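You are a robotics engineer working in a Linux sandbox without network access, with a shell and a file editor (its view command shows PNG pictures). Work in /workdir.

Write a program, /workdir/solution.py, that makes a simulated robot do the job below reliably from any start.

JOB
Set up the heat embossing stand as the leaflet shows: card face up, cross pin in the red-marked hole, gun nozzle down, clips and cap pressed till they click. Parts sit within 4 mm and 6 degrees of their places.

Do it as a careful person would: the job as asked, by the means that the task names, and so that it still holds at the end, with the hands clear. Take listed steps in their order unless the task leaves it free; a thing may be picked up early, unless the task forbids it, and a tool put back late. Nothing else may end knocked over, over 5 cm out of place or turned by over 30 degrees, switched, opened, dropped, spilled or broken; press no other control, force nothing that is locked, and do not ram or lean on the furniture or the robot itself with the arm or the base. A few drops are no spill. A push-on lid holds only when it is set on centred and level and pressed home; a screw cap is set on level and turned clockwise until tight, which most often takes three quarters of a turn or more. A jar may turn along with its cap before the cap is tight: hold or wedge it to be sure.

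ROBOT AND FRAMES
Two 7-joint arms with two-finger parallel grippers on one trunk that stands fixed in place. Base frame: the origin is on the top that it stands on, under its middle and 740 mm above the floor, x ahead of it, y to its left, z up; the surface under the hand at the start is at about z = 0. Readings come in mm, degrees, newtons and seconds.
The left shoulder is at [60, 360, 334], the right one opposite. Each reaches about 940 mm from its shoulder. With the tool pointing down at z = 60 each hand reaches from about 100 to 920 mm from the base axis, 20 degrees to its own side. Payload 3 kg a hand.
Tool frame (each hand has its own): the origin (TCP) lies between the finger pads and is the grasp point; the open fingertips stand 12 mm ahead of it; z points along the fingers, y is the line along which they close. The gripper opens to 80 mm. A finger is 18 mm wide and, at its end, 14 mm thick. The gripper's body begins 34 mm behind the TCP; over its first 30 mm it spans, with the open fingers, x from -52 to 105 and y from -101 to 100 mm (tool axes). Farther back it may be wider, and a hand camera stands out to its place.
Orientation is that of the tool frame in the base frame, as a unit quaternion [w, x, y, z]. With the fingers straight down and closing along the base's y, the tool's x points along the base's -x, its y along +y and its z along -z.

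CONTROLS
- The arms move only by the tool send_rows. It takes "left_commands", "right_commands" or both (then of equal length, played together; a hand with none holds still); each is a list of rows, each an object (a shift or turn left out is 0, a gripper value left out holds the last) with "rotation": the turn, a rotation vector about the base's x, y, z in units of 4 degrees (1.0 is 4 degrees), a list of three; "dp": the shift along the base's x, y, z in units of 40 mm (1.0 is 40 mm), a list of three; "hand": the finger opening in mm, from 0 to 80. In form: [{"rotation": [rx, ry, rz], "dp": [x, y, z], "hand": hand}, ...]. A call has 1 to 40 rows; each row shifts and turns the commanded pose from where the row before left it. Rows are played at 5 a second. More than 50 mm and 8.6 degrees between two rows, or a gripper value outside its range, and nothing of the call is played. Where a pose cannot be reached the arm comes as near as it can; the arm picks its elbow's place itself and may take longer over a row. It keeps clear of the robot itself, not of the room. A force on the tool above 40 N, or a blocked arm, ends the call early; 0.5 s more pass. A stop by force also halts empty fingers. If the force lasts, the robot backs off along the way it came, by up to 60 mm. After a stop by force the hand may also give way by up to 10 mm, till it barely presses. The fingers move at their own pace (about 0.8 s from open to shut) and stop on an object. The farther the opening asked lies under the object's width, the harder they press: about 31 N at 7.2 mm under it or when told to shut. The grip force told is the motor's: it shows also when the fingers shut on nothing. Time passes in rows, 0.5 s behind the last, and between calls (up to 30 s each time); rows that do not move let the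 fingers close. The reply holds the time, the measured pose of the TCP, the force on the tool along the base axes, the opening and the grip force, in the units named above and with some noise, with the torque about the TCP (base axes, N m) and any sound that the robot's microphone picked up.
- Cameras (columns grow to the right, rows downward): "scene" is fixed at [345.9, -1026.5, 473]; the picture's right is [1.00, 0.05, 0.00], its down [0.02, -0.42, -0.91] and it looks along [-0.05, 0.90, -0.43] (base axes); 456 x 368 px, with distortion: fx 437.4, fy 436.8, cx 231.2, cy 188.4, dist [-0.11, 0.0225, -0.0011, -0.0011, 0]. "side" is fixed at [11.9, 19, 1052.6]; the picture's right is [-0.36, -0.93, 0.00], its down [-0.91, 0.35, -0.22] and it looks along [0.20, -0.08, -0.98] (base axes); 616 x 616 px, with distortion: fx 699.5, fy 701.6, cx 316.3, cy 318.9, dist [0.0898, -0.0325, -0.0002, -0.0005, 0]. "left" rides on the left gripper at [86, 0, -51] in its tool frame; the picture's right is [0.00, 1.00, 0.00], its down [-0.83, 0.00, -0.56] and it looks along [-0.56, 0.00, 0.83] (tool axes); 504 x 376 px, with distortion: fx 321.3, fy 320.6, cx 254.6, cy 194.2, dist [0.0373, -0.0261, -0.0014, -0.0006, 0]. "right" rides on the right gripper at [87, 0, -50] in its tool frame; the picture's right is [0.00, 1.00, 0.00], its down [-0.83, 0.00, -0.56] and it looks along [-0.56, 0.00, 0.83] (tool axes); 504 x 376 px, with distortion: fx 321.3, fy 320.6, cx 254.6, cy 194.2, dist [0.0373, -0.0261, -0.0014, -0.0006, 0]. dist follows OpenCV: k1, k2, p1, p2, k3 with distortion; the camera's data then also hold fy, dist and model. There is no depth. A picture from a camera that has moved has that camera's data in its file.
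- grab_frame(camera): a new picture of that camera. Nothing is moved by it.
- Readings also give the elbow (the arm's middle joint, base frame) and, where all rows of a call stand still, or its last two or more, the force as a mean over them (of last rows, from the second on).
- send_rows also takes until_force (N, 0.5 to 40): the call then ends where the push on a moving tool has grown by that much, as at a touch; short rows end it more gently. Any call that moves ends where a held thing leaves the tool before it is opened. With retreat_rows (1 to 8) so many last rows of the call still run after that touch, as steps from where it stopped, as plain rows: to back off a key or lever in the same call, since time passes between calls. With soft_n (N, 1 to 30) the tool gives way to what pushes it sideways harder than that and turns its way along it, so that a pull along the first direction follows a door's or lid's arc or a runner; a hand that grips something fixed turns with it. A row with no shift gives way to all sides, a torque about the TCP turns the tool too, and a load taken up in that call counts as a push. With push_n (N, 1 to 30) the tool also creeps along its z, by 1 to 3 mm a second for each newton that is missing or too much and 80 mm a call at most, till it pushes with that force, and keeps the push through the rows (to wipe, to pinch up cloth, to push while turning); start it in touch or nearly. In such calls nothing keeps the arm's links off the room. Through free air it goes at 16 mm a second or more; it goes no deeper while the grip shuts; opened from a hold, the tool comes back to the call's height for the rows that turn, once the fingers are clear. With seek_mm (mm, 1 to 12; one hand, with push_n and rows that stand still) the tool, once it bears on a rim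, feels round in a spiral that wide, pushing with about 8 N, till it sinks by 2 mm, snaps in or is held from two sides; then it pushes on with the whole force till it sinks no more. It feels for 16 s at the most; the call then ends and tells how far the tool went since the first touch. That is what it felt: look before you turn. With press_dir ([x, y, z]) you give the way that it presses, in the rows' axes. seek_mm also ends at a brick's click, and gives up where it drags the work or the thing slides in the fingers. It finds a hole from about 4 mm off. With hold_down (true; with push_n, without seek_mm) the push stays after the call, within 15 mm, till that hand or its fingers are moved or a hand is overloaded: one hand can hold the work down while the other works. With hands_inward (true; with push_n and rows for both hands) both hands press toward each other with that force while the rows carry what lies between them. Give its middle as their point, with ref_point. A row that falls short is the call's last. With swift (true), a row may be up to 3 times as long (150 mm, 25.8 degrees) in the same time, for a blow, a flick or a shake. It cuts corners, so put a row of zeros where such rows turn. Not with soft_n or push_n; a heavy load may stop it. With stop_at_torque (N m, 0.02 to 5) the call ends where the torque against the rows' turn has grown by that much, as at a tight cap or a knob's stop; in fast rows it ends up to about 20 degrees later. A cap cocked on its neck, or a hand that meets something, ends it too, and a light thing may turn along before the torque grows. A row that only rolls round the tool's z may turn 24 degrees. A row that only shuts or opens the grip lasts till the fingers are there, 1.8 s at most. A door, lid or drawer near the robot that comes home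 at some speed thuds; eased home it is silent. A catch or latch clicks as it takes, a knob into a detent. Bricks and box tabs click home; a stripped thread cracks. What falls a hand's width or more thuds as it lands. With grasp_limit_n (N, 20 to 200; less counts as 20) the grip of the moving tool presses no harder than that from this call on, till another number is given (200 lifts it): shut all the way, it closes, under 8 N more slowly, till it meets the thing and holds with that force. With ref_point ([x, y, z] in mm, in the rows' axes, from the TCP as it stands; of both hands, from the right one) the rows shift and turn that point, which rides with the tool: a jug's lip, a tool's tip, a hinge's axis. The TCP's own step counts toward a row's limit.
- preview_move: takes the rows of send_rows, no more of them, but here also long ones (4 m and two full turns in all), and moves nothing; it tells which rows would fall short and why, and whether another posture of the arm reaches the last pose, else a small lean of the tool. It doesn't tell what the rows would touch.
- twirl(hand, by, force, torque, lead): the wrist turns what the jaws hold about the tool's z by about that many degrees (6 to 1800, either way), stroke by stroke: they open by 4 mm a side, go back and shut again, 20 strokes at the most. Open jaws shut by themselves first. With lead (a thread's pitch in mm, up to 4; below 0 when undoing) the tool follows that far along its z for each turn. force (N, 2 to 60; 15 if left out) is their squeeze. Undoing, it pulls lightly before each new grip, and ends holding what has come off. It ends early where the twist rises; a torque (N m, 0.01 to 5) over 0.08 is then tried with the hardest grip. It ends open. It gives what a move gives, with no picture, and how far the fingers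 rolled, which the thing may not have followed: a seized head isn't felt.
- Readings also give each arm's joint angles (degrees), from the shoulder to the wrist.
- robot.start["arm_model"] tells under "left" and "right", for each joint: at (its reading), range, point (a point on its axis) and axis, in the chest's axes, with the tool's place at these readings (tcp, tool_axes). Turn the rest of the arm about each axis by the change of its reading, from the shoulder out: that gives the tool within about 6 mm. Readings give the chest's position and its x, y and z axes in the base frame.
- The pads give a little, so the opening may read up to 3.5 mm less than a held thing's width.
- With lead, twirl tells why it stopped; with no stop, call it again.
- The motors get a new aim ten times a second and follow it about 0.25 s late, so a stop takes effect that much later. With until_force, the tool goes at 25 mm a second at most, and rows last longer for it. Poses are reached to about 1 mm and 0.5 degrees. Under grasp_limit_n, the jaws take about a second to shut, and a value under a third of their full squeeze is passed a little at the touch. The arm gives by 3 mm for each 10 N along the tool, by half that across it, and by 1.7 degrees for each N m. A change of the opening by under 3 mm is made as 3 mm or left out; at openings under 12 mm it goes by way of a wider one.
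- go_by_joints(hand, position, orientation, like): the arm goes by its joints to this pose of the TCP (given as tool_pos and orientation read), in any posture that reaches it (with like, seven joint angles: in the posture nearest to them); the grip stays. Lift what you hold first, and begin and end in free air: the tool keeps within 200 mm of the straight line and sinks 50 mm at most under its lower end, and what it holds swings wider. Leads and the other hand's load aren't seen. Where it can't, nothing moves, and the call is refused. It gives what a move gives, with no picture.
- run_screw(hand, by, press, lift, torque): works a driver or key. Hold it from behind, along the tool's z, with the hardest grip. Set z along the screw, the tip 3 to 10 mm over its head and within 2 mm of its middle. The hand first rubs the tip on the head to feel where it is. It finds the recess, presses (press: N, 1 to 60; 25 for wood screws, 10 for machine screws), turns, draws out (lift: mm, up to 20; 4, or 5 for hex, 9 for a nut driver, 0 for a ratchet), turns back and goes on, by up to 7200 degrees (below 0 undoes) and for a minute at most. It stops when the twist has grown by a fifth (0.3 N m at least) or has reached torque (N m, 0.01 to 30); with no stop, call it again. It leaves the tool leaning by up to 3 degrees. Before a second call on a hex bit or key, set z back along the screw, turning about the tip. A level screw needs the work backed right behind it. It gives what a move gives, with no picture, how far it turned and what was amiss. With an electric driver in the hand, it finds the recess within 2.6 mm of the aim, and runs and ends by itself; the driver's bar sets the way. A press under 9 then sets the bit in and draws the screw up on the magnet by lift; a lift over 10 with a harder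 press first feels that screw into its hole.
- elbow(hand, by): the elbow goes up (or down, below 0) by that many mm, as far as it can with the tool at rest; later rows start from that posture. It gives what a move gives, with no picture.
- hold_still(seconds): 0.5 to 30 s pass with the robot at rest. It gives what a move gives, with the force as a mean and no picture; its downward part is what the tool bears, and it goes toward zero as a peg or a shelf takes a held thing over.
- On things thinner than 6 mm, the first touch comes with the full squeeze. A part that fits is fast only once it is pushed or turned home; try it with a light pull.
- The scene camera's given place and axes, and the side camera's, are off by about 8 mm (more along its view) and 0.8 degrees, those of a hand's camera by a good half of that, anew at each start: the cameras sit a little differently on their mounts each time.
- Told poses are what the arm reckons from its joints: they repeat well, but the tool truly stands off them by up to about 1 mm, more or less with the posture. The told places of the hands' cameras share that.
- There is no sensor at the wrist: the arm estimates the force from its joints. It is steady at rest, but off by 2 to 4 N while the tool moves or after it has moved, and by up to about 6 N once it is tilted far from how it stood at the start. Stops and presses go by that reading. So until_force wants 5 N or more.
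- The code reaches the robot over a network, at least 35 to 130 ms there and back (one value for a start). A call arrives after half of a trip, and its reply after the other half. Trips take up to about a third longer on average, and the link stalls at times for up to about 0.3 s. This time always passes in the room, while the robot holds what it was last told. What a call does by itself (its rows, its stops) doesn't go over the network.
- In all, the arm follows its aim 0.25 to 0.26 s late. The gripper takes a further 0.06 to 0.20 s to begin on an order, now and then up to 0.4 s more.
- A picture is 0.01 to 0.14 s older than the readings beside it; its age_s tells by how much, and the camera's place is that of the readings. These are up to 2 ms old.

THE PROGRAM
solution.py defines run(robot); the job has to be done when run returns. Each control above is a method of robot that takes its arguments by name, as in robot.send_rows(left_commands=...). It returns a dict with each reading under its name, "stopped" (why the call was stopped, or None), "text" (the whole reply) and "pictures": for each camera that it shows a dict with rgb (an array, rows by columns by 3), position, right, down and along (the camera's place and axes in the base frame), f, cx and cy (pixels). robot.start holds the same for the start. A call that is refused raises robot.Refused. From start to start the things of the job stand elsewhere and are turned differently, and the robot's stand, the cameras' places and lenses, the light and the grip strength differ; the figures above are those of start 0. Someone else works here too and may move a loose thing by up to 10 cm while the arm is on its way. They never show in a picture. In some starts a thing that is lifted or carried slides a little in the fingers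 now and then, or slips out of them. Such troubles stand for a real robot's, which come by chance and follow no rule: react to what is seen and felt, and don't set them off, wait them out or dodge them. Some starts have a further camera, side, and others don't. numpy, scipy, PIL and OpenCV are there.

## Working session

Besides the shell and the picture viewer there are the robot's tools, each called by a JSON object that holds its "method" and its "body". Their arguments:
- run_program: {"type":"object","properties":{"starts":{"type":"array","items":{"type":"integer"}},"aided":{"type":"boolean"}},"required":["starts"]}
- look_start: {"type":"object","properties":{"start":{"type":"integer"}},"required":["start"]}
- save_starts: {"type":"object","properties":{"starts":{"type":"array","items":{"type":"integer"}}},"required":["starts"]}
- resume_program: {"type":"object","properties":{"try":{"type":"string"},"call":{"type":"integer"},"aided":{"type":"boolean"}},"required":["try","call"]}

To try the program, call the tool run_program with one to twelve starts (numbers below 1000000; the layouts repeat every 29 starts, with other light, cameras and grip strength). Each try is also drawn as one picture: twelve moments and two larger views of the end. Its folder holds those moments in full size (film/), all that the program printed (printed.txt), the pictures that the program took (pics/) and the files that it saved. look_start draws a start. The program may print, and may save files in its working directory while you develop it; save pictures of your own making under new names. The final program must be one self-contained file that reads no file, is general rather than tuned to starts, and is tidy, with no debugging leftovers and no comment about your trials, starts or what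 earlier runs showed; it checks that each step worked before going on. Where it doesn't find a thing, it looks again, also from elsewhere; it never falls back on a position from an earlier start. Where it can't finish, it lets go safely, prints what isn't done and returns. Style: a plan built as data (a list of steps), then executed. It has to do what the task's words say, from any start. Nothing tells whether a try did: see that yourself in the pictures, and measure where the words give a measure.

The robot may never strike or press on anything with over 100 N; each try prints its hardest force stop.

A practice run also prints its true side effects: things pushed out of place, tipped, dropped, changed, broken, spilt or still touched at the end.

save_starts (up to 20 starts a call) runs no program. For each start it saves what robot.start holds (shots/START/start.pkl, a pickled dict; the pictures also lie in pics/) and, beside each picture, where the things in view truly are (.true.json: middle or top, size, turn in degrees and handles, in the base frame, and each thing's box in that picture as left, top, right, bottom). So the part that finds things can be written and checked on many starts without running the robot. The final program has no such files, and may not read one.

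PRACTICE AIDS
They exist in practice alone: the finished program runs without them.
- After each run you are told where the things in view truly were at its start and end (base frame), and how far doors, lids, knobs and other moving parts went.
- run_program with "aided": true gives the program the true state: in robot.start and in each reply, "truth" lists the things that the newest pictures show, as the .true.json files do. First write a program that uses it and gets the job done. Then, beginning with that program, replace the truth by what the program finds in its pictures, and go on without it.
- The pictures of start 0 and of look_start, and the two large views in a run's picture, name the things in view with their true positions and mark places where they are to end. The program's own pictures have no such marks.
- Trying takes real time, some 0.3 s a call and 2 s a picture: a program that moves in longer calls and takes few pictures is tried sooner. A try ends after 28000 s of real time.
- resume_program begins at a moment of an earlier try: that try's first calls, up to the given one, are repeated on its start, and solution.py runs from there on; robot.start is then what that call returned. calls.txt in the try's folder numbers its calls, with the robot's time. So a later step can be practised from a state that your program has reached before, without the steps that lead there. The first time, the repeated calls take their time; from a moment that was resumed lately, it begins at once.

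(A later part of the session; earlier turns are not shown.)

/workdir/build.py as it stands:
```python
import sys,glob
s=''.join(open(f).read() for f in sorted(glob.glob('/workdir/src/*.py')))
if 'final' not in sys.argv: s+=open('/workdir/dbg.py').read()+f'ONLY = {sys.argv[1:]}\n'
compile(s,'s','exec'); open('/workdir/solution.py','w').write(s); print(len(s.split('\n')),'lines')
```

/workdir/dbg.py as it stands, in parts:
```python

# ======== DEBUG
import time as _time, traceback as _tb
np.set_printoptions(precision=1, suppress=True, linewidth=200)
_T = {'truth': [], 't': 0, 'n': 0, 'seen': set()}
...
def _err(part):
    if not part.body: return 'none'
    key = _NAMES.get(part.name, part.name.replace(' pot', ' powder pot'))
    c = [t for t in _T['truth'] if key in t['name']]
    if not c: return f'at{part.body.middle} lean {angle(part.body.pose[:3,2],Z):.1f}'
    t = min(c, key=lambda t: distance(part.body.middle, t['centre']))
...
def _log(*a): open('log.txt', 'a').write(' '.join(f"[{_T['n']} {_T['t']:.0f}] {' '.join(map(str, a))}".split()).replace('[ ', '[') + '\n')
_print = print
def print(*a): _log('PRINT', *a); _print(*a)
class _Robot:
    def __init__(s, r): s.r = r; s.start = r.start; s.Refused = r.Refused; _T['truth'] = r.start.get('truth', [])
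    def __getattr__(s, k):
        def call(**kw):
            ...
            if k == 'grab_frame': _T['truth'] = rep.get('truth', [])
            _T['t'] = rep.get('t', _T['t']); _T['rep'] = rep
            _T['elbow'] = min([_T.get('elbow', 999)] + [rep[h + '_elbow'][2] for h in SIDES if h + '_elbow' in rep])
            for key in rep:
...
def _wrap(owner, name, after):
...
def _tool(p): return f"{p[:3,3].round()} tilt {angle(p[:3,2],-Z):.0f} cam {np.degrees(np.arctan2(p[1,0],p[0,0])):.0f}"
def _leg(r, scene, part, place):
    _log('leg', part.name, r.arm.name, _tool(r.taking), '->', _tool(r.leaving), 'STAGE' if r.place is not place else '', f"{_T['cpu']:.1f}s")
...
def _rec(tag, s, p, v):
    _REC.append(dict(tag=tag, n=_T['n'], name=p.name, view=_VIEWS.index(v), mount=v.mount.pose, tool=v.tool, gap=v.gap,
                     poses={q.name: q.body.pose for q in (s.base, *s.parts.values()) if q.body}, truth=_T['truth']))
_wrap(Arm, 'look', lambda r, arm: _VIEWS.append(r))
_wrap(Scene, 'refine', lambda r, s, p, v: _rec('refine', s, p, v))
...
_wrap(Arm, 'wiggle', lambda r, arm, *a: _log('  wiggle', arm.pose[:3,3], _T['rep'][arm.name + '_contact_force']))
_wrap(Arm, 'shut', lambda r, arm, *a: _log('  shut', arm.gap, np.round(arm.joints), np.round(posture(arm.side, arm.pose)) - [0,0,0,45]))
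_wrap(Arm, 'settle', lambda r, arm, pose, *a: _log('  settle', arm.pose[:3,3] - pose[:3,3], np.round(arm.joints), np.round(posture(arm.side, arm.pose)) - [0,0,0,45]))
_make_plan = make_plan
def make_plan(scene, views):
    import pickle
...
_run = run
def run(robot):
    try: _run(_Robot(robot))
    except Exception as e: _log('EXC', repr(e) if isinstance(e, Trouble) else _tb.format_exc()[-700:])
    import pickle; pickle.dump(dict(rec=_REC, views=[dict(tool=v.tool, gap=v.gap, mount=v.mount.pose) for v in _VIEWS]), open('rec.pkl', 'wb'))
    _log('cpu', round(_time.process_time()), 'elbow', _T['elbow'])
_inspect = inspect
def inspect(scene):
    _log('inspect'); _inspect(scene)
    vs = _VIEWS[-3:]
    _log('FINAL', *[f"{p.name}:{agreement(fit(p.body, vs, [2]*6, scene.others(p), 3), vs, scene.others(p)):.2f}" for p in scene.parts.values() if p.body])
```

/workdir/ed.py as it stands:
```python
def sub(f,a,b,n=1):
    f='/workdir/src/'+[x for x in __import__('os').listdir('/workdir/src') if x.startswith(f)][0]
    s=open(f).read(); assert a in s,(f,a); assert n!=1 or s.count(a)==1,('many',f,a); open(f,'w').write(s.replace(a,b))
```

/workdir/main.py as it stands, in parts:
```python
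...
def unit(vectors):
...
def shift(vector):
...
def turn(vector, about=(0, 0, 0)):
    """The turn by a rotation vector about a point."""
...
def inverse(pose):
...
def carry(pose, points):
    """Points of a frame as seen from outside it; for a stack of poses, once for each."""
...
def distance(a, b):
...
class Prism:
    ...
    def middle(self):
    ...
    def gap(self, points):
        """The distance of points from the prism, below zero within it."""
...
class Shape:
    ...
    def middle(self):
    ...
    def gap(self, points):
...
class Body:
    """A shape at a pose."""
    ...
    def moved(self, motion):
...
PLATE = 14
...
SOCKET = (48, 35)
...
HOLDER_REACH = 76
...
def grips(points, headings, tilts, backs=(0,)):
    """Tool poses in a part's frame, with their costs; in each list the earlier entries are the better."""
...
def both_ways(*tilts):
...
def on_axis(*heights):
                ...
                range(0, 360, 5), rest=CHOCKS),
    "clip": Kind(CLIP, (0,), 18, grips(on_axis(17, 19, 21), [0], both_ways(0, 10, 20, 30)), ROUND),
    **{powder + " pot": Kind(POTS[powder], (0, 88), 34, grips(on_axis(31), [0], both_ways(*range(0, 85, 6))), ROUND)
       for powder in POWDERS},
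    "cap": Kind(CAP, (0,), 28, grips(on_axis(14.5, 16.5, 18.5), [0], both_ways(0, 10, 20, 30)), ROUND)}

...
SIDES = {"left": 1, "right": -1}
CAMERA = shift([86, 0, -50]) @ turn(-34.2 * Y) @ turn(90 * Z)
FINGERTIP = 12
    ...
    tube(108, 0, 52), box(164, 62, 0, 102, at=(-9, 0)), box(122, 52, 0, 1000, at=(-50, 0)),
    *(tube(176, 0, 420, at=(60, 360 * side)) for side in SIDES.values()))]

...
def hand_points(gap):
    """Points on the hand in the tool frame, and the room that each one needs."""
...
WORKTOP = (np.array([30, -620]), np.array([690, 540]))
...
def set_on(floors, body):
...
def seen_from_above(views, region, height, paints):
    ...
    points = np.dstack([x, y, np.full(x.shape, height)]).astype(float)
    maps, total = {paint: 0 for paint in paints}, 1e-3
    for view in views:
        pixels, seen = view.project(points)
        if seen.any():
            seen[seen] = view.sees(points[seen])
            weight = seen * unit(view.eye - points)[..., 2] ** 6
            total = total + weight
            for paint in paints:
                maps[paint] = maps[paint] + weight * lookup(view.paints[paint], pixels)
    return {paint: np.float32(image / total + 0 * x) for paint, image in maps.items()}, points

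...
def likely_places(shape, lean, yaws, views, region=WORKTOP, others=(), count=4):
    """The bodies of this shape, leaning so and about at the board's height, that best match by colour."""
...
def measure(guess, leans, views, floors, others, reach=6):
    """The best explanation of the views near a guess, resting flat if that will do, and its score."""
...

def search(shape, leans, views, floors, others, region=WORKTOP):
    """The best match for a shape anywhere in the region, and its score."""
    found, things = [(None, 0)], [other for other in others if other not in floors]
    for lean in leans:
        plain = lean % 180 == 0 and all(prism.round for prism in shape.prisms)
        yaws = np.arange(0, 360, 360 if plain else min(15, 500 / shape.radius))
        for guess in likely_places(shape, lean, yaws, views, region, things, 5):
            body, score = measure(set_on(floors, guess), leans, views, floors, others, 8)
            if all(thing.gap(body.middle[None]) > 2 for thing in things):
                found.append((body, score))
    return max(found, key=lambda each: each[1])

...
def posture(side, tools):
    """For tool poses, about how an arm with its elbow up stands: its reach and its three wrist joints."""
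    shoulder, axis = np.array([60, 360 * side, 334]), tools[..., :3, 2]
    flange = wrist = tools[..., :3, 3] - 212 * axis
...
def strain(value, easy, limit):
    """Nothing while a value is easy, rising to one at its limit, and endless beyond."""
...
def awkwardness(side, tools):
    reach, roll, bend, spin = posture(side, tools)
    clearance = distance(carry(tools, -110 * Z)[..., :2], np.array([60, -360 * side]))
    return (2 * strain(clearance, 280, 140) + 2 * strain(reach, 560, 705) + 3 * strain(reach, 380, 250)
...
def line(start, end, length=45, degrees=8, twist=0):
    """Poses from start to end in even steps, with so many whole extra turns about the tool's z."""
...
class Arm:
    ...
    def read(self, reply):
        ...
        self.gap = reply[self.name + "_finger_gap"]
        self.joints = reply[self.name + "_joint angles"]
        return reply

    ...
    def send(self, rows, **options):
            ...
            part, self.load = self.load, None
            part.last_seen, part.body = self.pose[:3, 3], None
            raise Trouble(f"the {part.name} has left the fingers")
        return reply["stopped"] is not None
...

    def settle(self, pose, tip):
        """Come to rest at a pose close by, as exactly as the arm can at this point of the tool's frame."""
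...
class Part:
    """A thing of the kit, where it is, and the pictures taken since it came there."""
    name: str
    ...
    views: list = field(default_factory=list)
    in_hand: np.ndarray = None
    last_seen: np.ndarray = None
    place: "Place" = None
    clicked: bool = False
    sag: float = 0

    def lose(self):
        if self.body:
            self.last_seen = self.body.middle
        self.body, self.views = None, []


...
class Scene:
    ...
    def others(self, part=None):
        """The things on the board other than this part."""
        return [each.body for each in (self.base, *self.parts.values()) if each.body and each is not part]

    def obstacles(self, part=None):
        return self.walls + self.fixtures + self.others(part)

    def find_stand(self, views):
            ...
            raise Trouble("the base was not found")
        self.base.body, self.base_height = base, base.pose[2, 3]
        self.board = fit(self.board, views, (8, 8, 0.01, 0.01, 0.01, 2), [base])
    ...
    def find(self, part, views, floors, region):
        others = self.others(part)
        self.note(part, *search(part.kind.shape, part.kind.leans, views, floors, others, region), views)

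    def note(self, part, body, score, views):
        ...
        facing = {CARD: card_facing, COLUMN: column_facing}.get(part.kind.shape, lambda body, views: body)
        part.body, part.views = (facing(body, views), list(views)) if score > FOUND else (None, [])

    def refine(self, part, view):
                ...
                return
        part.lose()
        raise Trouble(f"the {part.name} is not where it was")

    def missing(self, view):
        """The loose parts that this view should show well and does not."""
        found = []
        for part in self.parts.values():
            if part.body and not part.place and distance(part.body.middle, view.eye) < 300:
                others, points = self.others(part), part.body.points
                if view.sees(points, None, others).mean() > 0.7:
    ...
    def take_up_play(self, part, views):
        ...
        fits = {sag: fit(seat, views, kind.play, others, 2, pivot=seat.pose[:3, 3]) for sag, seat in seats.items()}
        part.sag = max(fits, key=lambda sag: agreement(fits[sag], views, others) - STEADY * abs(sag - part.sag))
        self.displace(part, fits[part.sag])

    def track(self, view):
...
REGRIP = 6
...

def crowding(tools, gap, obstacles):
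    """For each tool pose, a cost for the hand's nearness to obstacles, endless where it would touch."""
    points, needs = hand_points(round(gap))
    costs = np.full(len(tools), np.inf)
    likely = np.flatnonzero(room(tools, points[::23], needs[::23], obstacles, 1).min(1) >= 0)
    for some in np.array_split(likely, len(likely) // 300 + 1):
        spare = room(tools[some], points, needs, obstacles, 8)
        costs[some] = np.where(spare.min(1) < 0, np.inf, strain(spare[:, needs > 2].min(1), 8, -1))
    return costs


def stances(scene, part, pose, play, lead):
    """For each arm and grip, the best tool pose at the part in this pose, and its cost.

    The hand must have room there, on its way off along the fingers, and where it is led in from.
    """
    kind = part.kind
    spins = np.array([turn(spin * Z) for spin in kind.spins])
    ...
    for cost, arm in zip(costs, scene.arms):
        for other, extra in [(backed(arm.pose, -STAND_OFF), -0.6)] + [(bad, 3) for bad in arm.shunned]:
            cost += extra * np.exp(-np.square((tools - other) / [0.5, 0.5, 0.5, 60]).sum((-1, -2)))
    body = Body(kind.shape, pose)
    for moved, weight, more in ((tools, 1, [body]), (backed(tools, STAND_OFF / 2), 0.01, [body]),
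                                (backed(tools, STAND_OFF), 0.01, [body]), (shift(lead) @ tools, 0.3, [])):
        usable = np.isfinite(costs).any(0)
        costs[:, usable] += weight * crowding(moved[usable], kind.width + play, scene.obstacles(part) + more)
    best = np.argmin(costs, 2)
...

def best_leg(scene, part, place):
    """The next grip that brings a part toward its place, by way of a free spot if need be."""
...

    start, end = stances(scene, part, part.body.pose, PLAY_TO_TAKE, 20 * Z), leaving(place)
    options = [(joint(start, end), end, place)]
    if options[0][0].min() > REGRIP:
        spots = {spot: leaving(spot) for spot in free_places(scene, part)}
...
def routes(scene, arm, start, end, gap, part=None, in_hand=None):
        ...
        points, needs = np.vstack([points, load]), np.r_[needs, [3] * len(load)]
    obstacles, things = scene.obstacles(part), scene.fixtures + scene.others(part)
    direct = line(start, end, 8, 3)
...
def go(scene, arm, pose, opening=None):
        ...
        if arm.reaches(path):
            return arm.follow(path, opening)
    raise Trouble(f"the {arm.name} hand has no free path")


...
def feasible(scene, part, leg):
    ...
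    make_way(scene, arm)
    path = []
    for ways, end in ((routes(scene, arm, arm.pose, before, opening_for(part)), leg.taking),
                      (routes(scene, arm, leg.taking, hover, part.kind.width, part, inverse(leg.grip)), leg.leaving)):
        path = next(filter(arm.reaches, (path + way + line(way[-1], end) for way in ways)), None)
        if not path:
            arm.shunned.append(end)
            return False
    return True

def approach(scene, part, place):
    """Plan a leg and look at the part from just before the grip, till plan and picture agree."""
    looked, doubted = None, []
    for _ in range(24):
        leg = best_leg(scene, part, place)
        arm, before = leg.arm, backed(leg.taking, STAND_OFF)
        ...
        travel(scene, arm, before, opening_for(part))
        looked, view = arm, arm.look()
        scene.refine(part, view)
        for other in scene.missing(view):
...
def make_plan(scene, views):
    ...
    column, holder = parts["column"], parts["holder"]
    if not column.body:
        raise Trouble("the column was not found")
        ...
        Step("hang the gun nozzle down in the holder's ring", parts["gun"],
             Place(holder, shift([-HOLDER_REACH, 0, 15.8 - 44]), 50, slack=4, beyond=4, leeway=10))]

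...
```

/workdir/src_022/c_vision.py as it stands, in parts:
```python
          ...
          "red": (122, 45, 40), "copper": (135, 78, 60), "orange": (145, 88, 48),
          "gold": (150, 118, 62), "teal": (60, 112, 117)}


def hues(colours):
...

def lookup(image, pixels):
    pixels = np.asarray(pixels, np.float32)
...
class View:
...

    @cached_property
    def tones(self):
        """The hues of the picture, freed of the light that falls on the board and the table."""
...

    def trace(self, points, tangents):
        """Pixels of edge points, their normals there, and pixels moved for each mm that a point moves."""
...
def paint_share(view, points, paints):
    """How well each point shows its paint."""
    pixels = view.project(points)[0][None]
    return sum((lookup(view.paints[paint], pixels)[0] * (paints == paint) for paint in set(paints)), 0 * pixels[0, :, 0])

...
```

```bash
cd /workdir && cat > /tmp/e1.py <<'EOF'
import sys; sys.path.insert(0,'/workdir')
from ed import sub
# ---- memory
s=open('/workdir/src/c_vision.py').read()
a=s.index('    @cached_property\n    def paints(self):'); b=s.index('    def trace(self')
sub('c', s[a:b], '')
sub('c', '''def lookup(image, pixels):''', '''def likeness(tones, paint):
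    """How much tones look like a paint, from 0 to 1; the warm paints must also beat their rivals."""
    def match(name):
        tone = hues(PAINTS[name])
        spread = np.float32([0.09 + 0.16 * np.hypot(*tone[:2])] * 2 + [0.45])
        return 1 / (1 + np.square(np.square((tones - tone) / spread).sum(-1) / 2))

    if paint in WARM:
        return match(paint) ** 2 / np.max([match(name) for name in (*WARM, "wood")], 0)
    return match(paint)


def lookup(image, pixels):''')
sub('c', '''"teal": (60, 112, 117)}
''', '''"teal": (60, 112, 117)}
WARM = ("gold", "copper", "red")
''')
sub('c', '''    pixels = view.project(points)[0][None]
    return sum((lookup(view.paints[paint], pixels)[0] * (paints == paint) for paint in set(paints)), 0 * pixels[0, :, 0])''',
'''    tones, shares = lookup(view.tones, view.project(points)[0][None])[0], np.zeros(len(points))
    for paint in set(paints):
        shares[paints == paint] = likeness(tones[paints == paint], paint)
    return shares''')
sub('d', '''    maps, total = {paint: 0 for paint in paints}, 1e-3
    for view in views:
        pixels, seen = view.project(points)
        if seen.any():
            seen[seen] = view.sees(points[seen])
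            weight = seen * unit(view.eye - points)[..., 2] ** 6
            total = total + weight
            for paint in paints:
                maps[paint] = maps[paint] + weight * lookup(view.paints[paint], pixels)
    return {paint: np.float32(image / total + 0 * x) for paint, image in maps.items()}, points''',
'''    maps, total = {paint: np.zeros(x.shape) for paint in paints}, np.full(x.shape, 1e-3)
    for view in views:
        pixels, seen = view.project(points)
        if seen.any():
            seen[seen] = view.sees(points[seen])
            weight, tones = unit(view.eye - points[seen])[:, 2] ** 6, lookup(view.tones, pixels)[seen]
            total[seen] += weight
            for paint in paints:
                maps[paint][seen] += weight * likeness(tones, paint)
    return {paint: np.float32(image / total) for paint, image in maps.items()}, points''')
# ---- guesses in search
sub('d', '''def search(shape, leans, views, floors, others, region=WORKTOP):
    """The best match for a shape anywhere in the region, and its score."""
    found, things = [(None, 0)], [other for other in others if other not in floors]
    for lean in leans:
        plain = lean % 180 == 0 and all(prism.round for prism in shape.prisms)
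        yaws = np.arange(0, 360, 360 if plain else min(15, 500 / shape.radius))
        for guess in likely_places(shape, lean, yaws, views, region, things, 5):
            body, score = measure(set_on(floors, guess), leans, views, floors, others, 8)
            if all(thing.gap(body.middle[None]) > 2 for thing in things):
                found.append((body, score))
    return max(found, key=lambda each: each[1])''',
'''def search(shape, leans, views, floors, others, region=WORKTOP, guesses=()):
    """The best match for a shape near the guesses or anywhere in the region, and its score."""
    found = [(None, 0)] + [measure(guess, leans, views, floors, others, 8) for guess in guesses]
    things = [other for other in others if other not in floors]
    for lean in leans:
        plain = lean % 180 == 0 and all(prism.round for prism in shape.prisms)
        yaws = np.arange(0, 360, 360 if plain else min(15, 500 / shape.radius))
        for guess in likely_places(shape, lean, yaws, views, region, things, 5):
            body, score = measure(set_on(floors, guess), leans, views, floors, others, 8)
            if all(thing.gap(body.middle[None]) > 2 for thing in things):
                found.append((body, score))
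    return max(found, key=lambda each: each[1])''')
# ---- ghosts
sub('f', '''    in_hand: np.ndarray = None
    last_seen: np.ndarray = None
    place: "Place" = None
    clicked: bool = False
    sag: float = 0

    def lose(self):
        if self.body:
            self.last_seen = self.body.middle
        self.body, self.views = None, []
''', '''    in_hand: np.ndarray = None
    place: "Place" = None
    lost: bool = True
    clicked: bool = False
    sag: float = 0
''')
sub('f', '''    """A thing of the kit, where it is, and the pictures taken since it came there."""''', '''    """A thing of the kit, where it is (if lost: where it was last), and the pictures taken since it came there."""''')
sub('f', '''        """The things on the board other than this part."""
        return [each.body for each in (self.base, *self.parts.values()) if each.body and each is not part]

    def obstacles(self, part=None):
        return self.walls + self.fixtures + self.others(part)
''', '''        """The things other than this part that are known to be on the worktop."""
        return [each.body for each in (self.base, *self.parts.values()) if not each.lost and each is not part]

    def things(self, part=None):
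        """All on the worktop that this part and the hands must keep off, lost parts at their last places too."""
        return self.fixtures + [each.body for each in (self.base, *self.parts.values())
                                if each.body and each is not part]

    def obstacles(self, part=None):
        return self.walls + self.things(part)
''')
sub('f', '''self.base.body, self.base_height = base, base.pose[2, 3]''', '''self.base.body, self.base.lost, self.base_height = base, False, base.pose[2, 3]''')
sub('f', '''        others = self.others(part)
        self.note(part, *search(part.kind.shape, part.kind.leans, views, floors, others, region), views)
''', '''        last = [part.body] if part.body else []
        self.note(part, *search(part.kind.shape, part.kind.leans, views, floors, self.others(part), region, last), views)
''')
sub('f', '''        part.body, part.views = (facing(body, views), list(views)) if score > FOUND else (None, [])
''', '''        if score > FOUND:
            part.body, part.views, part.lost = facing(body, views), list(views), False
''')
sub('f', '''        part.lose()
        raise''', '''        part.lost = True
        raise''')
sub('f', '''            if part.body and not part.place and distance''', '''            if not (part.lost or part.place) and distance''')
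sub('f', '''        part.sag = max(fits, key=lambda sag: agreement(fits[sag], views, others) - STEADY * abs(sag - part.sag))
        self.displace(part, fits[part.sag])
''', '''        scores = {sag: agreement(fits[sag], views, others) - STEADY * abs(sag - part.sag) for sag in fits}
        if max(scores.values()) > 0.25:
            part.sag = max(scores, key=scores.get)
            self.displace(part, fits[part.sag])
''')
sub('e', '''            part.last_seen, part.body = self.pose[:3, 3], None
''', '''            body = Body(part.kind.shape, self.pose @ part.in_hand)
            part.body, part.lost = body.moved(shift((20 - body.middle[2]) * Z)), True
''')
sub('g', '''obstacles, things = scene.obstacles(part), scene.fixtures + scene.others(part)''', '''obstacles, things = scene.obstacles(part), scene.things(part)''')
sub('h', '''        if not part.body:
            with suppress(Trouble):
                relocate(scene, part)
    return views''', '''        if part.lost:
            with suppress(Trouble):
                relocate(scene, part)
    return views''')
sub('h', '''            if not part.body:
                part.body = body
            elif''', '''            if part.lost:
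                part.lost = False
            elif''')
sub('h', '''    part.lose()
    if part.last_seen is not None:
        spot = np.array([*part.last_seen[:2], 10])
        scene.find(part, look_round(scene, spot, 340, 3), scene.floors,
                   (spot[:2] - 160, np.minimum(spot[:2] + 160, scene.region[1])))
    if not part.body:
        scene.find(part, overview(scene), scene.floors, scene.region)
    if not part.body:
''', '''    part.lost = True
    if part.body:
        spot = part.body.middle
        scene.find(part, look_round(scene, spot, 340, 3), scene.floors,
                   (spot[:2] - 160, np.minimum(spot[:2] + 160, scene.region[1])))
    if part.lost:
        scene.find(part, overview(scene), scene.floors, scene.region)
    if part.lost:
''')
sub('i', '''    if not column.body:''', '''    if column.lost:''')
sub('i', '''            if not part.body:
                relocate''', '''            if part.lost:
                relocate''')
# ---- gun
sub('i', '''def make_plan(scene, views):''', '''def hanging(hole):
    """The gun's pose on the base once its weight has taken up the play of column, holder and ring."""
    column = shift([*SOCKET, PLATE]) @ turn(-1.8 * Y, 15 * Z)
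    holder = column @ shift((hole + 2.5) * Z) @ turn(-1.8 * Y, 16 * Z)
    return holder @ shift([-HOLDER_REACH, 0, 15.8]) @ turn(-1.4 * Y) @ shift(-44 * Z)


def make_plan(scene, views):''')
sub('i', '''Place(holder, shift([-HOLDER_REACH, 0, 15.8 - 44]), 50, slack=4, beyond=4, leeway=10))]''', '''Place(base, hanging(hole), 52, slack=5, beyond=1, leeway=7))]''')
# ---- elbow
sub('e', '''        self.joints = reply[self.name + "_joint angles"]
''', '''        self.elbow = np.array(reply[self.name + "_elbow"])
''')
sub('e', '''    def settle(self, pose, tip):''', '''    def raise_elbow(self):
        """The elbow swivels aside from move to move; bring it back over the line from shoulder to wrist."""
        shoulder = SHOULDER * [1, self.side, 1]
        if abs((self.elbow - shoulder) @ unit(np.cross(Z, carry(self.pose, -212 * Z) - shoulder))) > 70:
            with suppress(self.robot.Refused):
                self.read(self.robot.elbow(hand=self.name, by=300))

    def settle(self, pose, tip):''')
sub('e', '''shoulder, axis = np.array([60, 360 * side, 334]), tools[..., :3, 2]''', '''shoulder, axis = SHOULDER * [1, side, 1], tools[..., :3, 2]''')
sub('e', '''np.array([60, -360 * side]))''', '''SHOULDER[:2] * [1, -side])''')
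sub('b', '''CAMERA = ''', '''SHOULDER = np.array([60, 360, 334])
CAMERA = ''')
sub('b', '''at=(60, 360 * side)) for''', '''at=SHOULDER[:2] * [1, side]) for''')
sub('h', '''            return arm.follow(path, opening)
''', '''            arm.follow(path, opening)
            return arm.raise_elbow()
''')
# ---- soft clearances, stickiness
sub('g', '''def crowding(tools, gap, obstacles):
    """For each tool pose, a cost for the hand's nearness to obstacles, endless where it would touch."""
    points, needs = hand_points(round(gap))
    costs = np.full(len(tools), np.inf)
    likely = np.flatnonzero(room(tools, points[::23], needs[::23], obstacles, 1).min(1) >= 0)
    for some in np.array_split(likely, len(likely) // 300 + 1):
        spare = room(tools[some], points, needs, obstacles, 8)
        costs[some] = np.where(spare.min(1) < 0, np.inf, strain(spare[:, needs > 2].min(1), 8, -1))
    return costs
''', '''def crowding(tools, gap, obstacles, weight=1):
    """For each tool pose, a cost for the hand's nearness to obstacles: steep where tight, endless near a touch."""
    points, needs = hand_points(round(gap))
    costs = np.full(len(tools), np.inf)
    likely = np.flatnonzero(room(tools, points[::23], 0.3 * needs[::23], obstacles, 1).min(1) >= 0)
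    for some in np.array_split(likely, len(likely) // 100 + 1):
        spare = room(tools[some], points, needs, obstacles, 8)
        costs[some] = (weight * strain(spare[:, needs > 2].min(1).clip(0), 8, -1)
                       + 8 * np.sqrt(strain((-spare / needs).max(1), 0, 0.7)))
    return costs
''')
sub('g', '''def stances(scene, part, pose, play, lead):''', '''def stances(scene, part, pose, play, lead, loyalty=0):''')
sub('g', '''    The hand must have room there, on its way off along the fingers, and where it is led in from.
''', '''    The hand must have room there, on its way off along the fingers, and where it is led in from.
    Loyalty is the rebate for a pose that the hand already stands before.
''')
sub('g', '''[(backed(arm.pose, -STAND_OFF), -0.6)]''', '''[(backed(arm.pose, -STAND_OFF), -loyalty)]''')
sub('g', '''((tools, 1, [body]), (backed(tools, STAND_OFF / 2), 0.01, [body]),
                                (backed(tools, STAND_OFF), 0.01, [body]),''', '''((tools, 1, [body]), (backed(tools, STAND_OFF / 2), 0, [body]),
                                (backed(tools, STAND_OFF), 0, [body]),''')
sub('g', '''+= weight * crowding(moved[usable], kind.width + play, scene.obstacles(part) + more)''', '''+= crowding(moved[usable], kind.width + play, scene.obstacles(part) + more, weight)''')
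sub('g', '''def best_leg(scene, part, place):''', '''def best_leg(scene, part, place, loyalty):''')
sub('g', '''PLAY_TO_TAKE, 20 * Z), leaving''', '''PLAY_TO_TAKE, 20 * Z, loyalty), leaving''')
sub('g', '''    if options[0][0].min() > REGRIP:''', '''    if options[0][0].min() > REGRIP + start[0].min():''')
sub('h', '''    looked, doubted = None, []
    for _ in range(24):
        leg = best_leg(scene, part, place)''', '''    looked, looks, doubted = None, 0, []
    for _ in range(24):
        leg = best_leg(scene, part, place, 0.7 * looks)''')
sub('h', '''        looked, view = arm, arm.look()
''', '''        looked, looks, view = arm, looks + 1, arm.look()
''')
sub('h', '''    path = []
    for ways, end in ((routes(scene, arm, arm.pose, before, opening_for(part)), leg.taking),
                      (routes(scene, arm, leg.taking, hover, part.kind.width, part, inverse(leg.grip)), leg.leaving)):
        path = next(filter(arm.reaches, (path + way + line(way[-1], end) for way in ways)), None)
        if not path:
            arm.shunned.append(end)
            return False''', '''    path = []
    for ways, ends in ((routes(scene, arm, arm.pose, before, opening_for(part)), [leg.taking]),
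                       (routes(scene, arm, leg.taking, hover, part.kind.width, part, inverse(leg.grip)),
                        [leg.leaving, backed(leg.leaving, STAND_OFF)])):
        path = next(filter(arm.reaches, (path + way + through([way[-1], *ends]) for way in ways)), None)
        if not path:
            arm.shunned.append(ends[0])
            return False''')
sub('b', '''grips(on_axis(17, 19, 21), [0], both_ways(0, 10, 20, 30))''', '''grips(on_axis(17, 19, 21), [0], both_ways(*range(0, 61, 10)))''')
sub('b', '''grips(on_axis(14.5, 16.5, 18.5), [0], both_ways(0, 10, 20, 30))''', '''grips(on_axis(14.5, 16.5, 18.5), [0], both_ways(*range(0, 61, 10)))''')
EOF
python3 /tmp/e1.py && python3 - <<'EOF'
s=open('/workdir/dbg.py').read()
s=s.replace("def _leg(r, scene, part, place):","def _leg(r, scene, part, place, *a):")
s=s.replace("view=_VIEWS.index(v),","view=v.index,")
s=s.replace("_wrap(Arm, 'look', lambda r, arm: _VIEWS.append(r))","""def _look(v, arm): v.index = len(_VIEWS); _VIEWS.append(dict(tool=v.tool, gap=v.gap, mount=v.mount)); _T['last'] = (_T.get('last', []) + [v])[-3:]
_wrap(Arm, 'look', _look)""")
s=s.replace("views=[dict(tool=v.tool, gap=v.gap, mount=v.mount.pose) for v in _VIEWS]","views=[{**v, 'mount': v['mount'].pose} for v in _VIEWS]")
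s=s.replace("vs = _VIEWS[-3:]","vs = _T['last']")
s=s.replace("np.round(arm.joints)","np.round(_T['rep'][arm.name + '_joint angles'])")
s=s.replace("    if not part.body: return 'none'","    if part.lost: return 'lost'")
s=s.replace("for q in (s.base, *s.parts.values()) if q.body}","for q in (s.base, *s.parts.values()) if not q.lost}")
s=s.replace("""_T['elbow'] = min([_T.get('elbow', 999)] + [rep[h + '_elbow'][2] for h in SIDES if h + '_elbow' in rep])""",
"""if 'left_elbow' in rep: _T['elbow'] = np.maximum(_T.get('elbow', -999), [rep['left_elbow'][1], -rep['right_elbow'][1], -min(rep['left_elbow'][2], rep['right_elbow'][2])])
            if k == 'elbow': h = kw['hand']; _log('    elbow', h, np.round(old[h + '_elbow']), '->', np.round(rep[h + '_elbow']), np.round(rep[h + '_joint angles']), 'tool moved', round(distance(np.array(old[h + '_tool_pos']), rep[h + '_tool_pos']), 1))""")
s=s.replace("_T['t'] = rep.get('t', _T['t']); _T['rep'] = rep","_T['t'] = rep.get('t', _T['t']); old = _T.get('rep'); _T['rep'] = rep if 'left_elbow' in rep else old")
s=s.replace("""    try: _run(_Robot(robot))
""","""    import cProfile, resource; pr = cProfile.Profile(_time.process_time) if PROFILE else None
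    try: pr.runcall(_run, _Robot(robot)) if pr else _run(_Robot(robot))
""")
s=s.replace("""    _log('cpu', round(_time.process_time()), 'elbow', _T['elbow'])""","""    pr and pr.dump_stats('prof.out')
    _log('cpu', round(_time.process_time()), 'MB', resource.getrusage(0).ru_maxrss // 1000, 'elbow', _T['elbow'].round())""")
s=s.replace("# ======== DEBUG\n","# ======== DEBUG\nPROFILE = True\n")
open('/workdir/dbg.py','w').write(s)
EOF
python3 build.py && python3 t1.py a 0 1 2 9 2>&1 | cut -c1-250; (nohup sh -c 'for i in $(seq 1 200); do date; free -m | sed -n 2p; ps -eo pcpu,rss,nlwp,args --sort=-rss | head -5 | cut -c1-120; sleep 30; done' > /tmp/mon.txt 2>&1 &)
```

```text
1842 lines
009_start0 lf[-98.  -4.] 0 bd[-45.  -0.] base52 gun86 hold80 card81 tile72 squa70 pin75 clip85 clip79 gold89 copp78 silv78 cap83 45s
009_start1 lf[-97.  -1.] -1 bd[-45.   0.] base60 gun84 hold72 card66 tile69 squa51 pin73 clip81 clip76 gold68 copp69 silv72 cap73 42s
009_start2 lf[-97.  -1.] 0 bd[-45.   0.] base48 gun89 hold81 card73 tile84 squa61 pin82 clip88 clip77 gold83 copp86 silv74 cap81 43s
009_start9 lf[-97.  -4.] 0 bd[-45.   0.] base51 gun89 hold77 card73![ 1. -0. -1.]4/0 tile80 squa63 pin78 clip91 clip89 gold90 copp88 silv60![-1. -2. -1.]-6/18 cap94 43s
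```

{"method": "run_program", "body": {"starts": [12,13,14,15,16,17], "aided": true}}

```text
start 12: the program ran to its end; ended at 89 s after 56 calls; force stops 0; side effects: none; picture: runs/030_start12/film.png
truly, at the start (base frame, mm): gold powder pot middle [298.0, -107.0, 28.0], turned -70.0 degrees; copper powder pot middle [182.0, -308.0, 17.0], turned -87.0 degrees; silver powder pot middle [248.0, -224.0, 28.0], turned 170.0 degrees; white tile middle [495.0, 57.0, 13.0], turned 179.0 degrees; powdered card middle [380.0, 105.0, 20.0], turned -90.0 degrees; square column middle [490.0, -15.0, 88.0], turned -90.0 degrees; cross pin middle [406.0, -388.0, 18.0], turned 152.0 degrees; holder arm middle [372.0, -5.0, 25.0], turned -90.0 degrees; cordless heat gun middle [496.0, -460.0, 32.0], turned -180.0 degrees; red clip middle [177.0, 85.0, 9.0], turned -76.0 degrees; red clip middle [291.0, 106.0, 18.0], turned -73.0 degrees; column cap middle [324.0, -218.0, 17.0], turned 0.0 degrees; heat stand leaflet middle [679.0, -175.0, 133.0], turned -92.0 degrees; stand base middle [430.0, -200.0, 31.0], turned -90.0 degrees; napkin middle [431.0, 361.0, 27.0], its own corners [[329.0, 467.0, 45.0], [367.0, 330.0, 0.0], [522.0, 266.0, 8.0], [581.0, 347.0, 15.0]], 23% lying open; purple project board middle [385.0, -200.0, 16.0], turned -90.0 degrees
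truly, at the end (base frame, mm): gold powder pot middle [298.0, -107.0, 28.0], turned -70.0 degrees; copper powder pot middle [182.0, -308.0, 17.0], turned -87.0 degrees; silver powder pot middle [248.0, -224.0, 28.0], turned 170.0 degrees; white tile middle [495.0, 57.0, 13.0], turned 179.0 degrees; powdered card middle [380.0, 105.0, 20.0], turned -90.0 degrees; square column middle [490.0, -15.0, 88.0], turned -90.0 degrees; cross pin middle [406.0, -388.0, 18.0], turned 152.0 degrees; holder arm middle [372.0, -5.0, 25.0], turned -90.0 degrees; cordless heat gun middle [496.0, -460.0, 32.0], turned -180.0 degrees; red clip middle [177.0, 85.0, 9.0], turned -76.0 degrees; red clip middle [291.0, 106.0, 18.0], turned -73.0 degrees; column cap middle [324.0, -218.0, 17.0], turned 0.0 degrees
Trying again, as no grip on the tile leaves the hand enough room.
Trying again, as no grip on the tile leaves the hand enough room.
Trying again, as no grip on the tile leaves the hand enough room.
Trying again, as no grip on the tile leaves the hand enough room.
Trying again, as no grip on the tile leaves the hand enough room.
Trying again, as no grip on the tile leaves the hand enough room.
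Trying again, as no grip on the tile leaves the hand enough room.
Trying again, as no grip on the tile leaves the hand enough room.
Stopping, as the tile could not be brought to its place.
Not done: lay the tile in its seat; lay the card face up on the tile; press the first clip on its stud; press the second clip on its stud; stand the gold pot in its ring; stand the copper pot in its ring; stand the silver pot in its ring; stand the column in its socket; push the pin through the red-marked hole; lower the holder down the column onto the pin; press the cap on the column; hang the gun nozzle down in the holder's ring

start 13: the program ran to its end; ended at 552 s after 423 calls; force stops 0; side effects: none; picture: runs/030_start13/film.png
truly, at the start (base frame, mm): gold powder pot middle [290.0, 46.0, 28.0], turned 135.0 degrees; copper powder pot middle [197.0, 73.0, 19.0], turned -137.0 degrees; silver powder pot middle [201.0, 8.0, 19.0], turned -84.0 degrees; white tile middle [476.0, 271.0, 13.0], turned 88.0 degrees; powdered card middle [380.0, 305.0, 20.0], turned -90.0 degrees; square column middle [490.0, 185.0, 88.0], turned -90.0 degrees; cross pin middle [405.0, -188.0, 18.0], turned 152.0 degrees; holder arm middle [388.0, 159.0, 25.0], turned -87.0 degrees; cordless heat gun middle [496.0, -260.0, 32.0], turned -180.0 degrees; red clip middle [272.0, 342.0, 18.0], turned 83.0 degrees; red clip middle [275.0, 397.0, 16.0], turned 11.0 degrees; column cap middle [125.0, 116.0, 8.0], turned 4.0 degrees; heat stand leaflet middle [664.0, 41.0, 133.0], turned -90.0 degrees; napkin middle [431.0, 561.0, 27.0], its own corners [[329.0, 667.0, 45.0], [367.0, 530.0, 0.0], [522.0, 465.0, 8.0], [581.0, 546.0, 15.0]], 23% lying open; stand base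 middle [430.0, 0.0, 31.0], turned -90.0 degrees; patterned paper pad middle [665.0, 640.0, 5.0], turned -83.0 degrees
truly, at the end (base frame, mm): gold powder pot middle [381.0, -85.0, 42.0], turned 105.0 degrees; copper powder pot middle [431.0, -86.0, 42.0], turned 164.0 degrees; silver powder pot middle [480.0, -85.0, 42.0], turned -124.0 degrees; white tile middle [402.0, 35.0, 27.0], turned 90.0 degrees; powdered card middle [402.0, 35.0, 33.0], turned -90.0 degrees; square column middle [476.0, 35.0, 102.0], turned -90.0 degrees; cross pin middle [476.0, 30.0, 110.0], turned -180.0 degrees; holder arm middle [432.0, 35.0, 126.0], turned -90.0 degrees; cordless heat gun middle [396.0, 35.0, 175.0], turned -42.0 degrees; red clip middle [402.0, -18.0, 44.0], turned 93.0 degrees; red clip middle [402.0, 88.0, 44.0], turned 34.0 degrees; column cap middle [473.0, 35.0, 181.0], turned -16.0 degrees
The stand is set up.

start 14: the program ran to its end; ended at 697 s after 511 calls; force stops 1, the hardest at 40 N; side effects: none; picture: runs/030_start14/film.png
truly, at the start (base frame, mm): gold powder pot middle [199.0, -58.0, 19.0], turned 164.0 degrees; copper powder pot middle [297.0, -55.0, 28.0], turned -56.0 degrees; silver powder pot middle [230.0, -137.0, 28.0], turned -144.0 degrees; white tile middle [552.0, 151.0, 13.0], turned -139.0 degrees; powdered card middle [380.0, 155.0, 20.0], turned -90.0 degrees; square column middle [490.0, 35.0, 88.0], turned -90.0 degrees; cross pin middle [405.0, -338.0, 18.0], turned 152.0 degrees; holder arm middle [372.0, 45.0, 25.0], turned -90.0 degrees; cordless heat gun middle [496.0, -410.0, 32.0], turned -180.0 degrees; red clip middle [271.0, 206.0, 18.0], turned 14.0 degrees; red clip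 middle [213.0, 92.0, 16.0], turned 115.0 degrees; column cap middle [236.0, 0.0, 17.0], turned 41.0 degrees; heat stand leaflet middle [671.0, -180.0, 133.0], turned -92.0 degrees; stand base middle [430.0, -150.0, 31.0], turned -90.0 degrees; purple project board middle [385.0, -150.0, 16.0], turned -90.0 degrees; napkin middle [431.0, 411.0, 27.0], its own corners [[329.0, 517.0, 45.0], [367.0, 380.0, 0.0], [522.0, 315.0, 8.0], [581.0, 396.0, 15.0]], 23% lying open
truly, at the end (base frame, mm): gold powder pot middle [381.0, -236.0, 42.0], turned 134.0 degrees; copper powder pot middle [431.0, -236.0, 42.0], turned -77.0 degrees; silver powder pot middle [480.0, -237.0, 42.0], turned -44.0 degrees; white tile middle [403.0, -114.0, 27.0], turned -90.0 degrees; powdered card middle [403.0, -119.0, 33.0], turned -90.0 degrees; square column middle [476.0, -115.0, 102.0], turned -90.0 degrees; cross pin middle [476.0, -120.0, 110.0], turned 2.0 degrees; holder arm middle [432.0, -116.0, 126.0], turned -90.0 degrees; cordless heat gun middle [396.0, -116.0, 175.0], turned -102.0 degrees; red clip middle [402.0, -168.0, 44.0], turned -35.0 degrees; red clip middle [402.0, -62.0, 44.0], turned 60.0 degrees; column cap middle [474.0, -116.0, 181.0], turned 20.0 degrees
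Trying again, as the card is not where it was.
Trying again, as the gun is not where it was.
The stand is set up.

start 15: the program ran to its end; ended at 788 s after 753 calls; force stops 0; side effects: none; picture: runs/030_start15/film.png
truly, at the start (base frame, mm): gold powder pot middle [140.0, 6.0, 19.0], turned -85.0 degrees; copper powder pot middle [309.0, -203.0, 28.0], turned -73.0 degrees; silver powder pot middle [245.0, -18.0, 28.0], turned 140.0 degrees; white tile middle [380.0, 296.0, 12.0], turned 96.0 degrees; powdered card middle [380.0, 205.0, 20.0], turned -90.0 degrees; square column middle [490.0, 85.0, 88.0], turned -90.0 degrees; cross pin middle [406.0, -288.0, 18.0], turned 152.0 degrees; holder arm middle [372.0, 95.0, 25.0], turned -90.0 degrees; cordless heat gun middle [496.0, -360.0, 32.0], turned -180.0 degrees; red clip middle [170.0, 197.0, 9.0], turned -132.0 degrees; red clip middle [303.0, 259.0, 18.0], turned 52.0 degrees; column cap middle [227.0, 43.0, 17.0], turned -88.0 degrees; heat stand leaflet middle [670.0, -125.0, 133.0], turned -92.0 degrees; stand base middle [430.0, -100.0, 31.0], turned -90.0 degrees; purple project board middle [385.0, -100.0, 16.0], turned -90.0 degrees; napkin middle [431.0, 461.0, 27.0], its own corners [[329.0, 567.0, 45.0], [367.0, 430.0, 0.0], [522.0, 366.0, 8.0], [581.0, 447.0, 15.0]], 23% lying open
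truly, at the end (base frame, mm): gold powder pot middle [383.0, -253.0, 26.0], turned 110.0 degrees; copper powder pot middle [431.0, -185.0, 42.0], turned -86.0 degrees; silver powder pot middle [480.0, -186.0, 42.0], turned 110.0 degrees; white tile middle [402.0, -65.0, 27.0], turned 90.0 degrees; powdered card middle [403.0, -65.0, 33.0], turned -90.0 degrees; square column middle [476.0, -65.0, 102.0], turned -90.0 degrees; cross pin middle [476.0, -81.0, 110.0], turned 5.0 degrees; holder arm middle [432.0, -65.0, 126.0], turned -90.0 degrees; cordless heat gun middle [243.0, -402.0, 32.0], turned 44.0 degrees; red clip middle [402.0, -12.0, 44.0], turned -161.0 degrees; red clip middle [402.0, -118.0, 44.0], turned 22.0 degrees; column cap middle [474.0, -65.0, 181.0], turned -109.0 degrees
Trying again, as the gun is not where it was.
Trying again, as the left hand has no free path.
Trying again, as the left hand has no free path.
Trying again, as the left hand has no free path.
Trying again, as the left hand has no free path.
Trying again, as the left hand has no free path.
Trying again, as the left hand has no free path.
Trying again, as the left hand has no free path.
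Stopping, as the gun could not be brought to its place.
Not done: hang the gun nozzle down in the holder's ring

start 16: the program ran to its end; ended at 702 s after 511 calls; force stops 0; side effects: none; picture: runs/030_start16/film.png
truly, at the start (base frame, mm): gold powder pot middle [182.0, -146.0, 17.0], turned 85.0 degrees; copper powder pot middle [199.0, -206.0, 19.0], turned 113.0 degrees; silver powder pot middle [291.0, -97.0, 28.0], turned 134.0 degrees; white tile middle [558.0, 230.0, 12.0], turned -164.0 degrees; powdered card middle [380.0, 205.0, 20.0], turned -90.0 degrees; square column middle [490.0, 85.0, 88.0], turned -90.0 degrees; cross pin middle [405.0, -288.0, 18.0], turned 152.0 degrees; holder arm middle [372.0, 95.0, 25.0], turned -90.0 degrees; cordless heat gun middle [496.0, -360.0, 32.0], turned -180.0 degrees; red clip middle [163.0, 171.0, 9.0], turned 125.0 degrees; red clip middle [227.0, 275.0, 18.0], turned -75.0 degrees; column cap middle [322.0, 6.0, 17.0], turned 92.0 degrees; heat stand leaflet middle [670.0, -100.0, 133.0], turned -90.0 degrees; stand base middle [430.0, -100.0, 31.0], turned -90.0 degrees; napkin middle [431.0, 461.0, 27.0], its own corners [[329.0, 567.0, 45.0], [367.0, 430.0, 0.0], [522.0, 365.0, 8.0], [581.0, 446.0, 15.0]], 23% lying open; purple project board middle [385.0, -100.0, 16.0], turned -90.0 degrees
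truly, at the end (base frame, mm): gold powder pot middle [381.0, -186.0, 42.0], turned -152.0 degrees; copper powder pot middle [431.0, -187.0, 42.0], turned 91.0 degrees; silver powder pot middle [481.0, -186.0, 42.0], turned 113.0 degrees; white tile middle [403.0, -65.0, 27.0], turned 90.0 degrees; powdered card middle [403.0, -65.0, 33.0], turned -89.0 degrees; square column middle [477.0, -65.0, 102.0], turned -90.0 degrees; cross pin middle [476.0, -70.0, 110.0], turned -1.0 degrees; holder arm middle [432.0, -65.0, 126.0], turned -90.0 degrees; cordless heat gun middle [397.0, -65.0, 175.0], turned -71.0 degrees; red clip middle [403.0, -12.0, 44.0], turned 96.0 degrees; red clip middle [403.0, -118.0, 44.0], turned -56.0 degrees; column cap middle [474.0, -65.0, 181.0], turned 62.0 degrees
Trying again, as the copper pot has left the fingers.
The stand is set up.

start 17: the program ran to its end; ended at 602 s after 458 calls; force stops 0; side effects: none; picture: runs/030_start17/film.png
truly, at the start (base frame, mm): gold powder pot middle [301.0, -46.0, 28.0], turned 154.0 degrees; copper powder pot middle [305.0, 11.0, 28.0], turned 85.0 degrees; silver powder pot middle [180.0, 56.0, 17.0], turned 88.0 degrees; white tile middle [485.0, 355.0, 11.0], turned 117.0 degrees; powdered card middle [380.0, 255.0, 20.0], turned -90.0 degrees; square column middle [490.0, 135.0, 88.0], turned -90.0 degrees; cross pin middle [405.0, -238.0, 18.0], turned 152.0 degrees; holder arm middle [372.0, 145.0, 25.0], turned -90.0 degrees; cordless heat gun middle [496.0, -310.0, 32.0], turned -180.0 degrees; red clip middle [268.0, 229.0, 18.0], turned 81.0 degrees; red clip middle [222.0, 331.0, 18.0], turned -103.0 degrees; column cap middle [299.0, 63.0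, 17.0], turned -13.0 degrees; heat stand leaflet middle [670.0, -50.0, 133.0], turned -90.0 degrees; napkin middle [431.0, 511.0, 27.0], its own corners [[329.0, 617.0, 45.0], [367.0, 480.0, 0.0], [522.0, 415.0, 8.0], [581.0, 496.0, 15.0]], 23% lying open; stand base middle [430.0, -50.0, 31.0], turned -90.0 degrees; purple project board middle [385.0, -50.0, 16.0], turned -90.0 degrees
truly, at the end (base frame, mm): gold powder pot middle [380.0, -137.0, 42.0], turned 154.0 degrees; copper powder pot middle [430.0, -137.0, 42.0], turned 29.0 degrees; silver powder pot middle [480.0, -136.0, 42.0], turned 3.0 degrees; white tile middle [402.0, -16.0, 27.0], turned 90.0 degrees; powdered card middle [402.0, -15.0, 32.0], turned -90.0 degrees; square column middle [478.0, -16.0, 102.0], turned -90.0 degrees; cross pin middle [489.0, -328.0, 18.0], turned 173.0 degrees; holder arm middle [435.0, -16.0, 68.0], turned -90.0 degrees; cordless heat gun middle [400.0, -15.0, 129.0], turned 57.0 degrees; red clip middle [402.0, -69.0, 44.0], turned 52.0 degrees; red clip middle [402.0, 37.0, 44.0], turned -114.0 degrees; column cap middle [478.0, -16.0, 181.0], turned -43.0 degrees
The stand is set up.
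```

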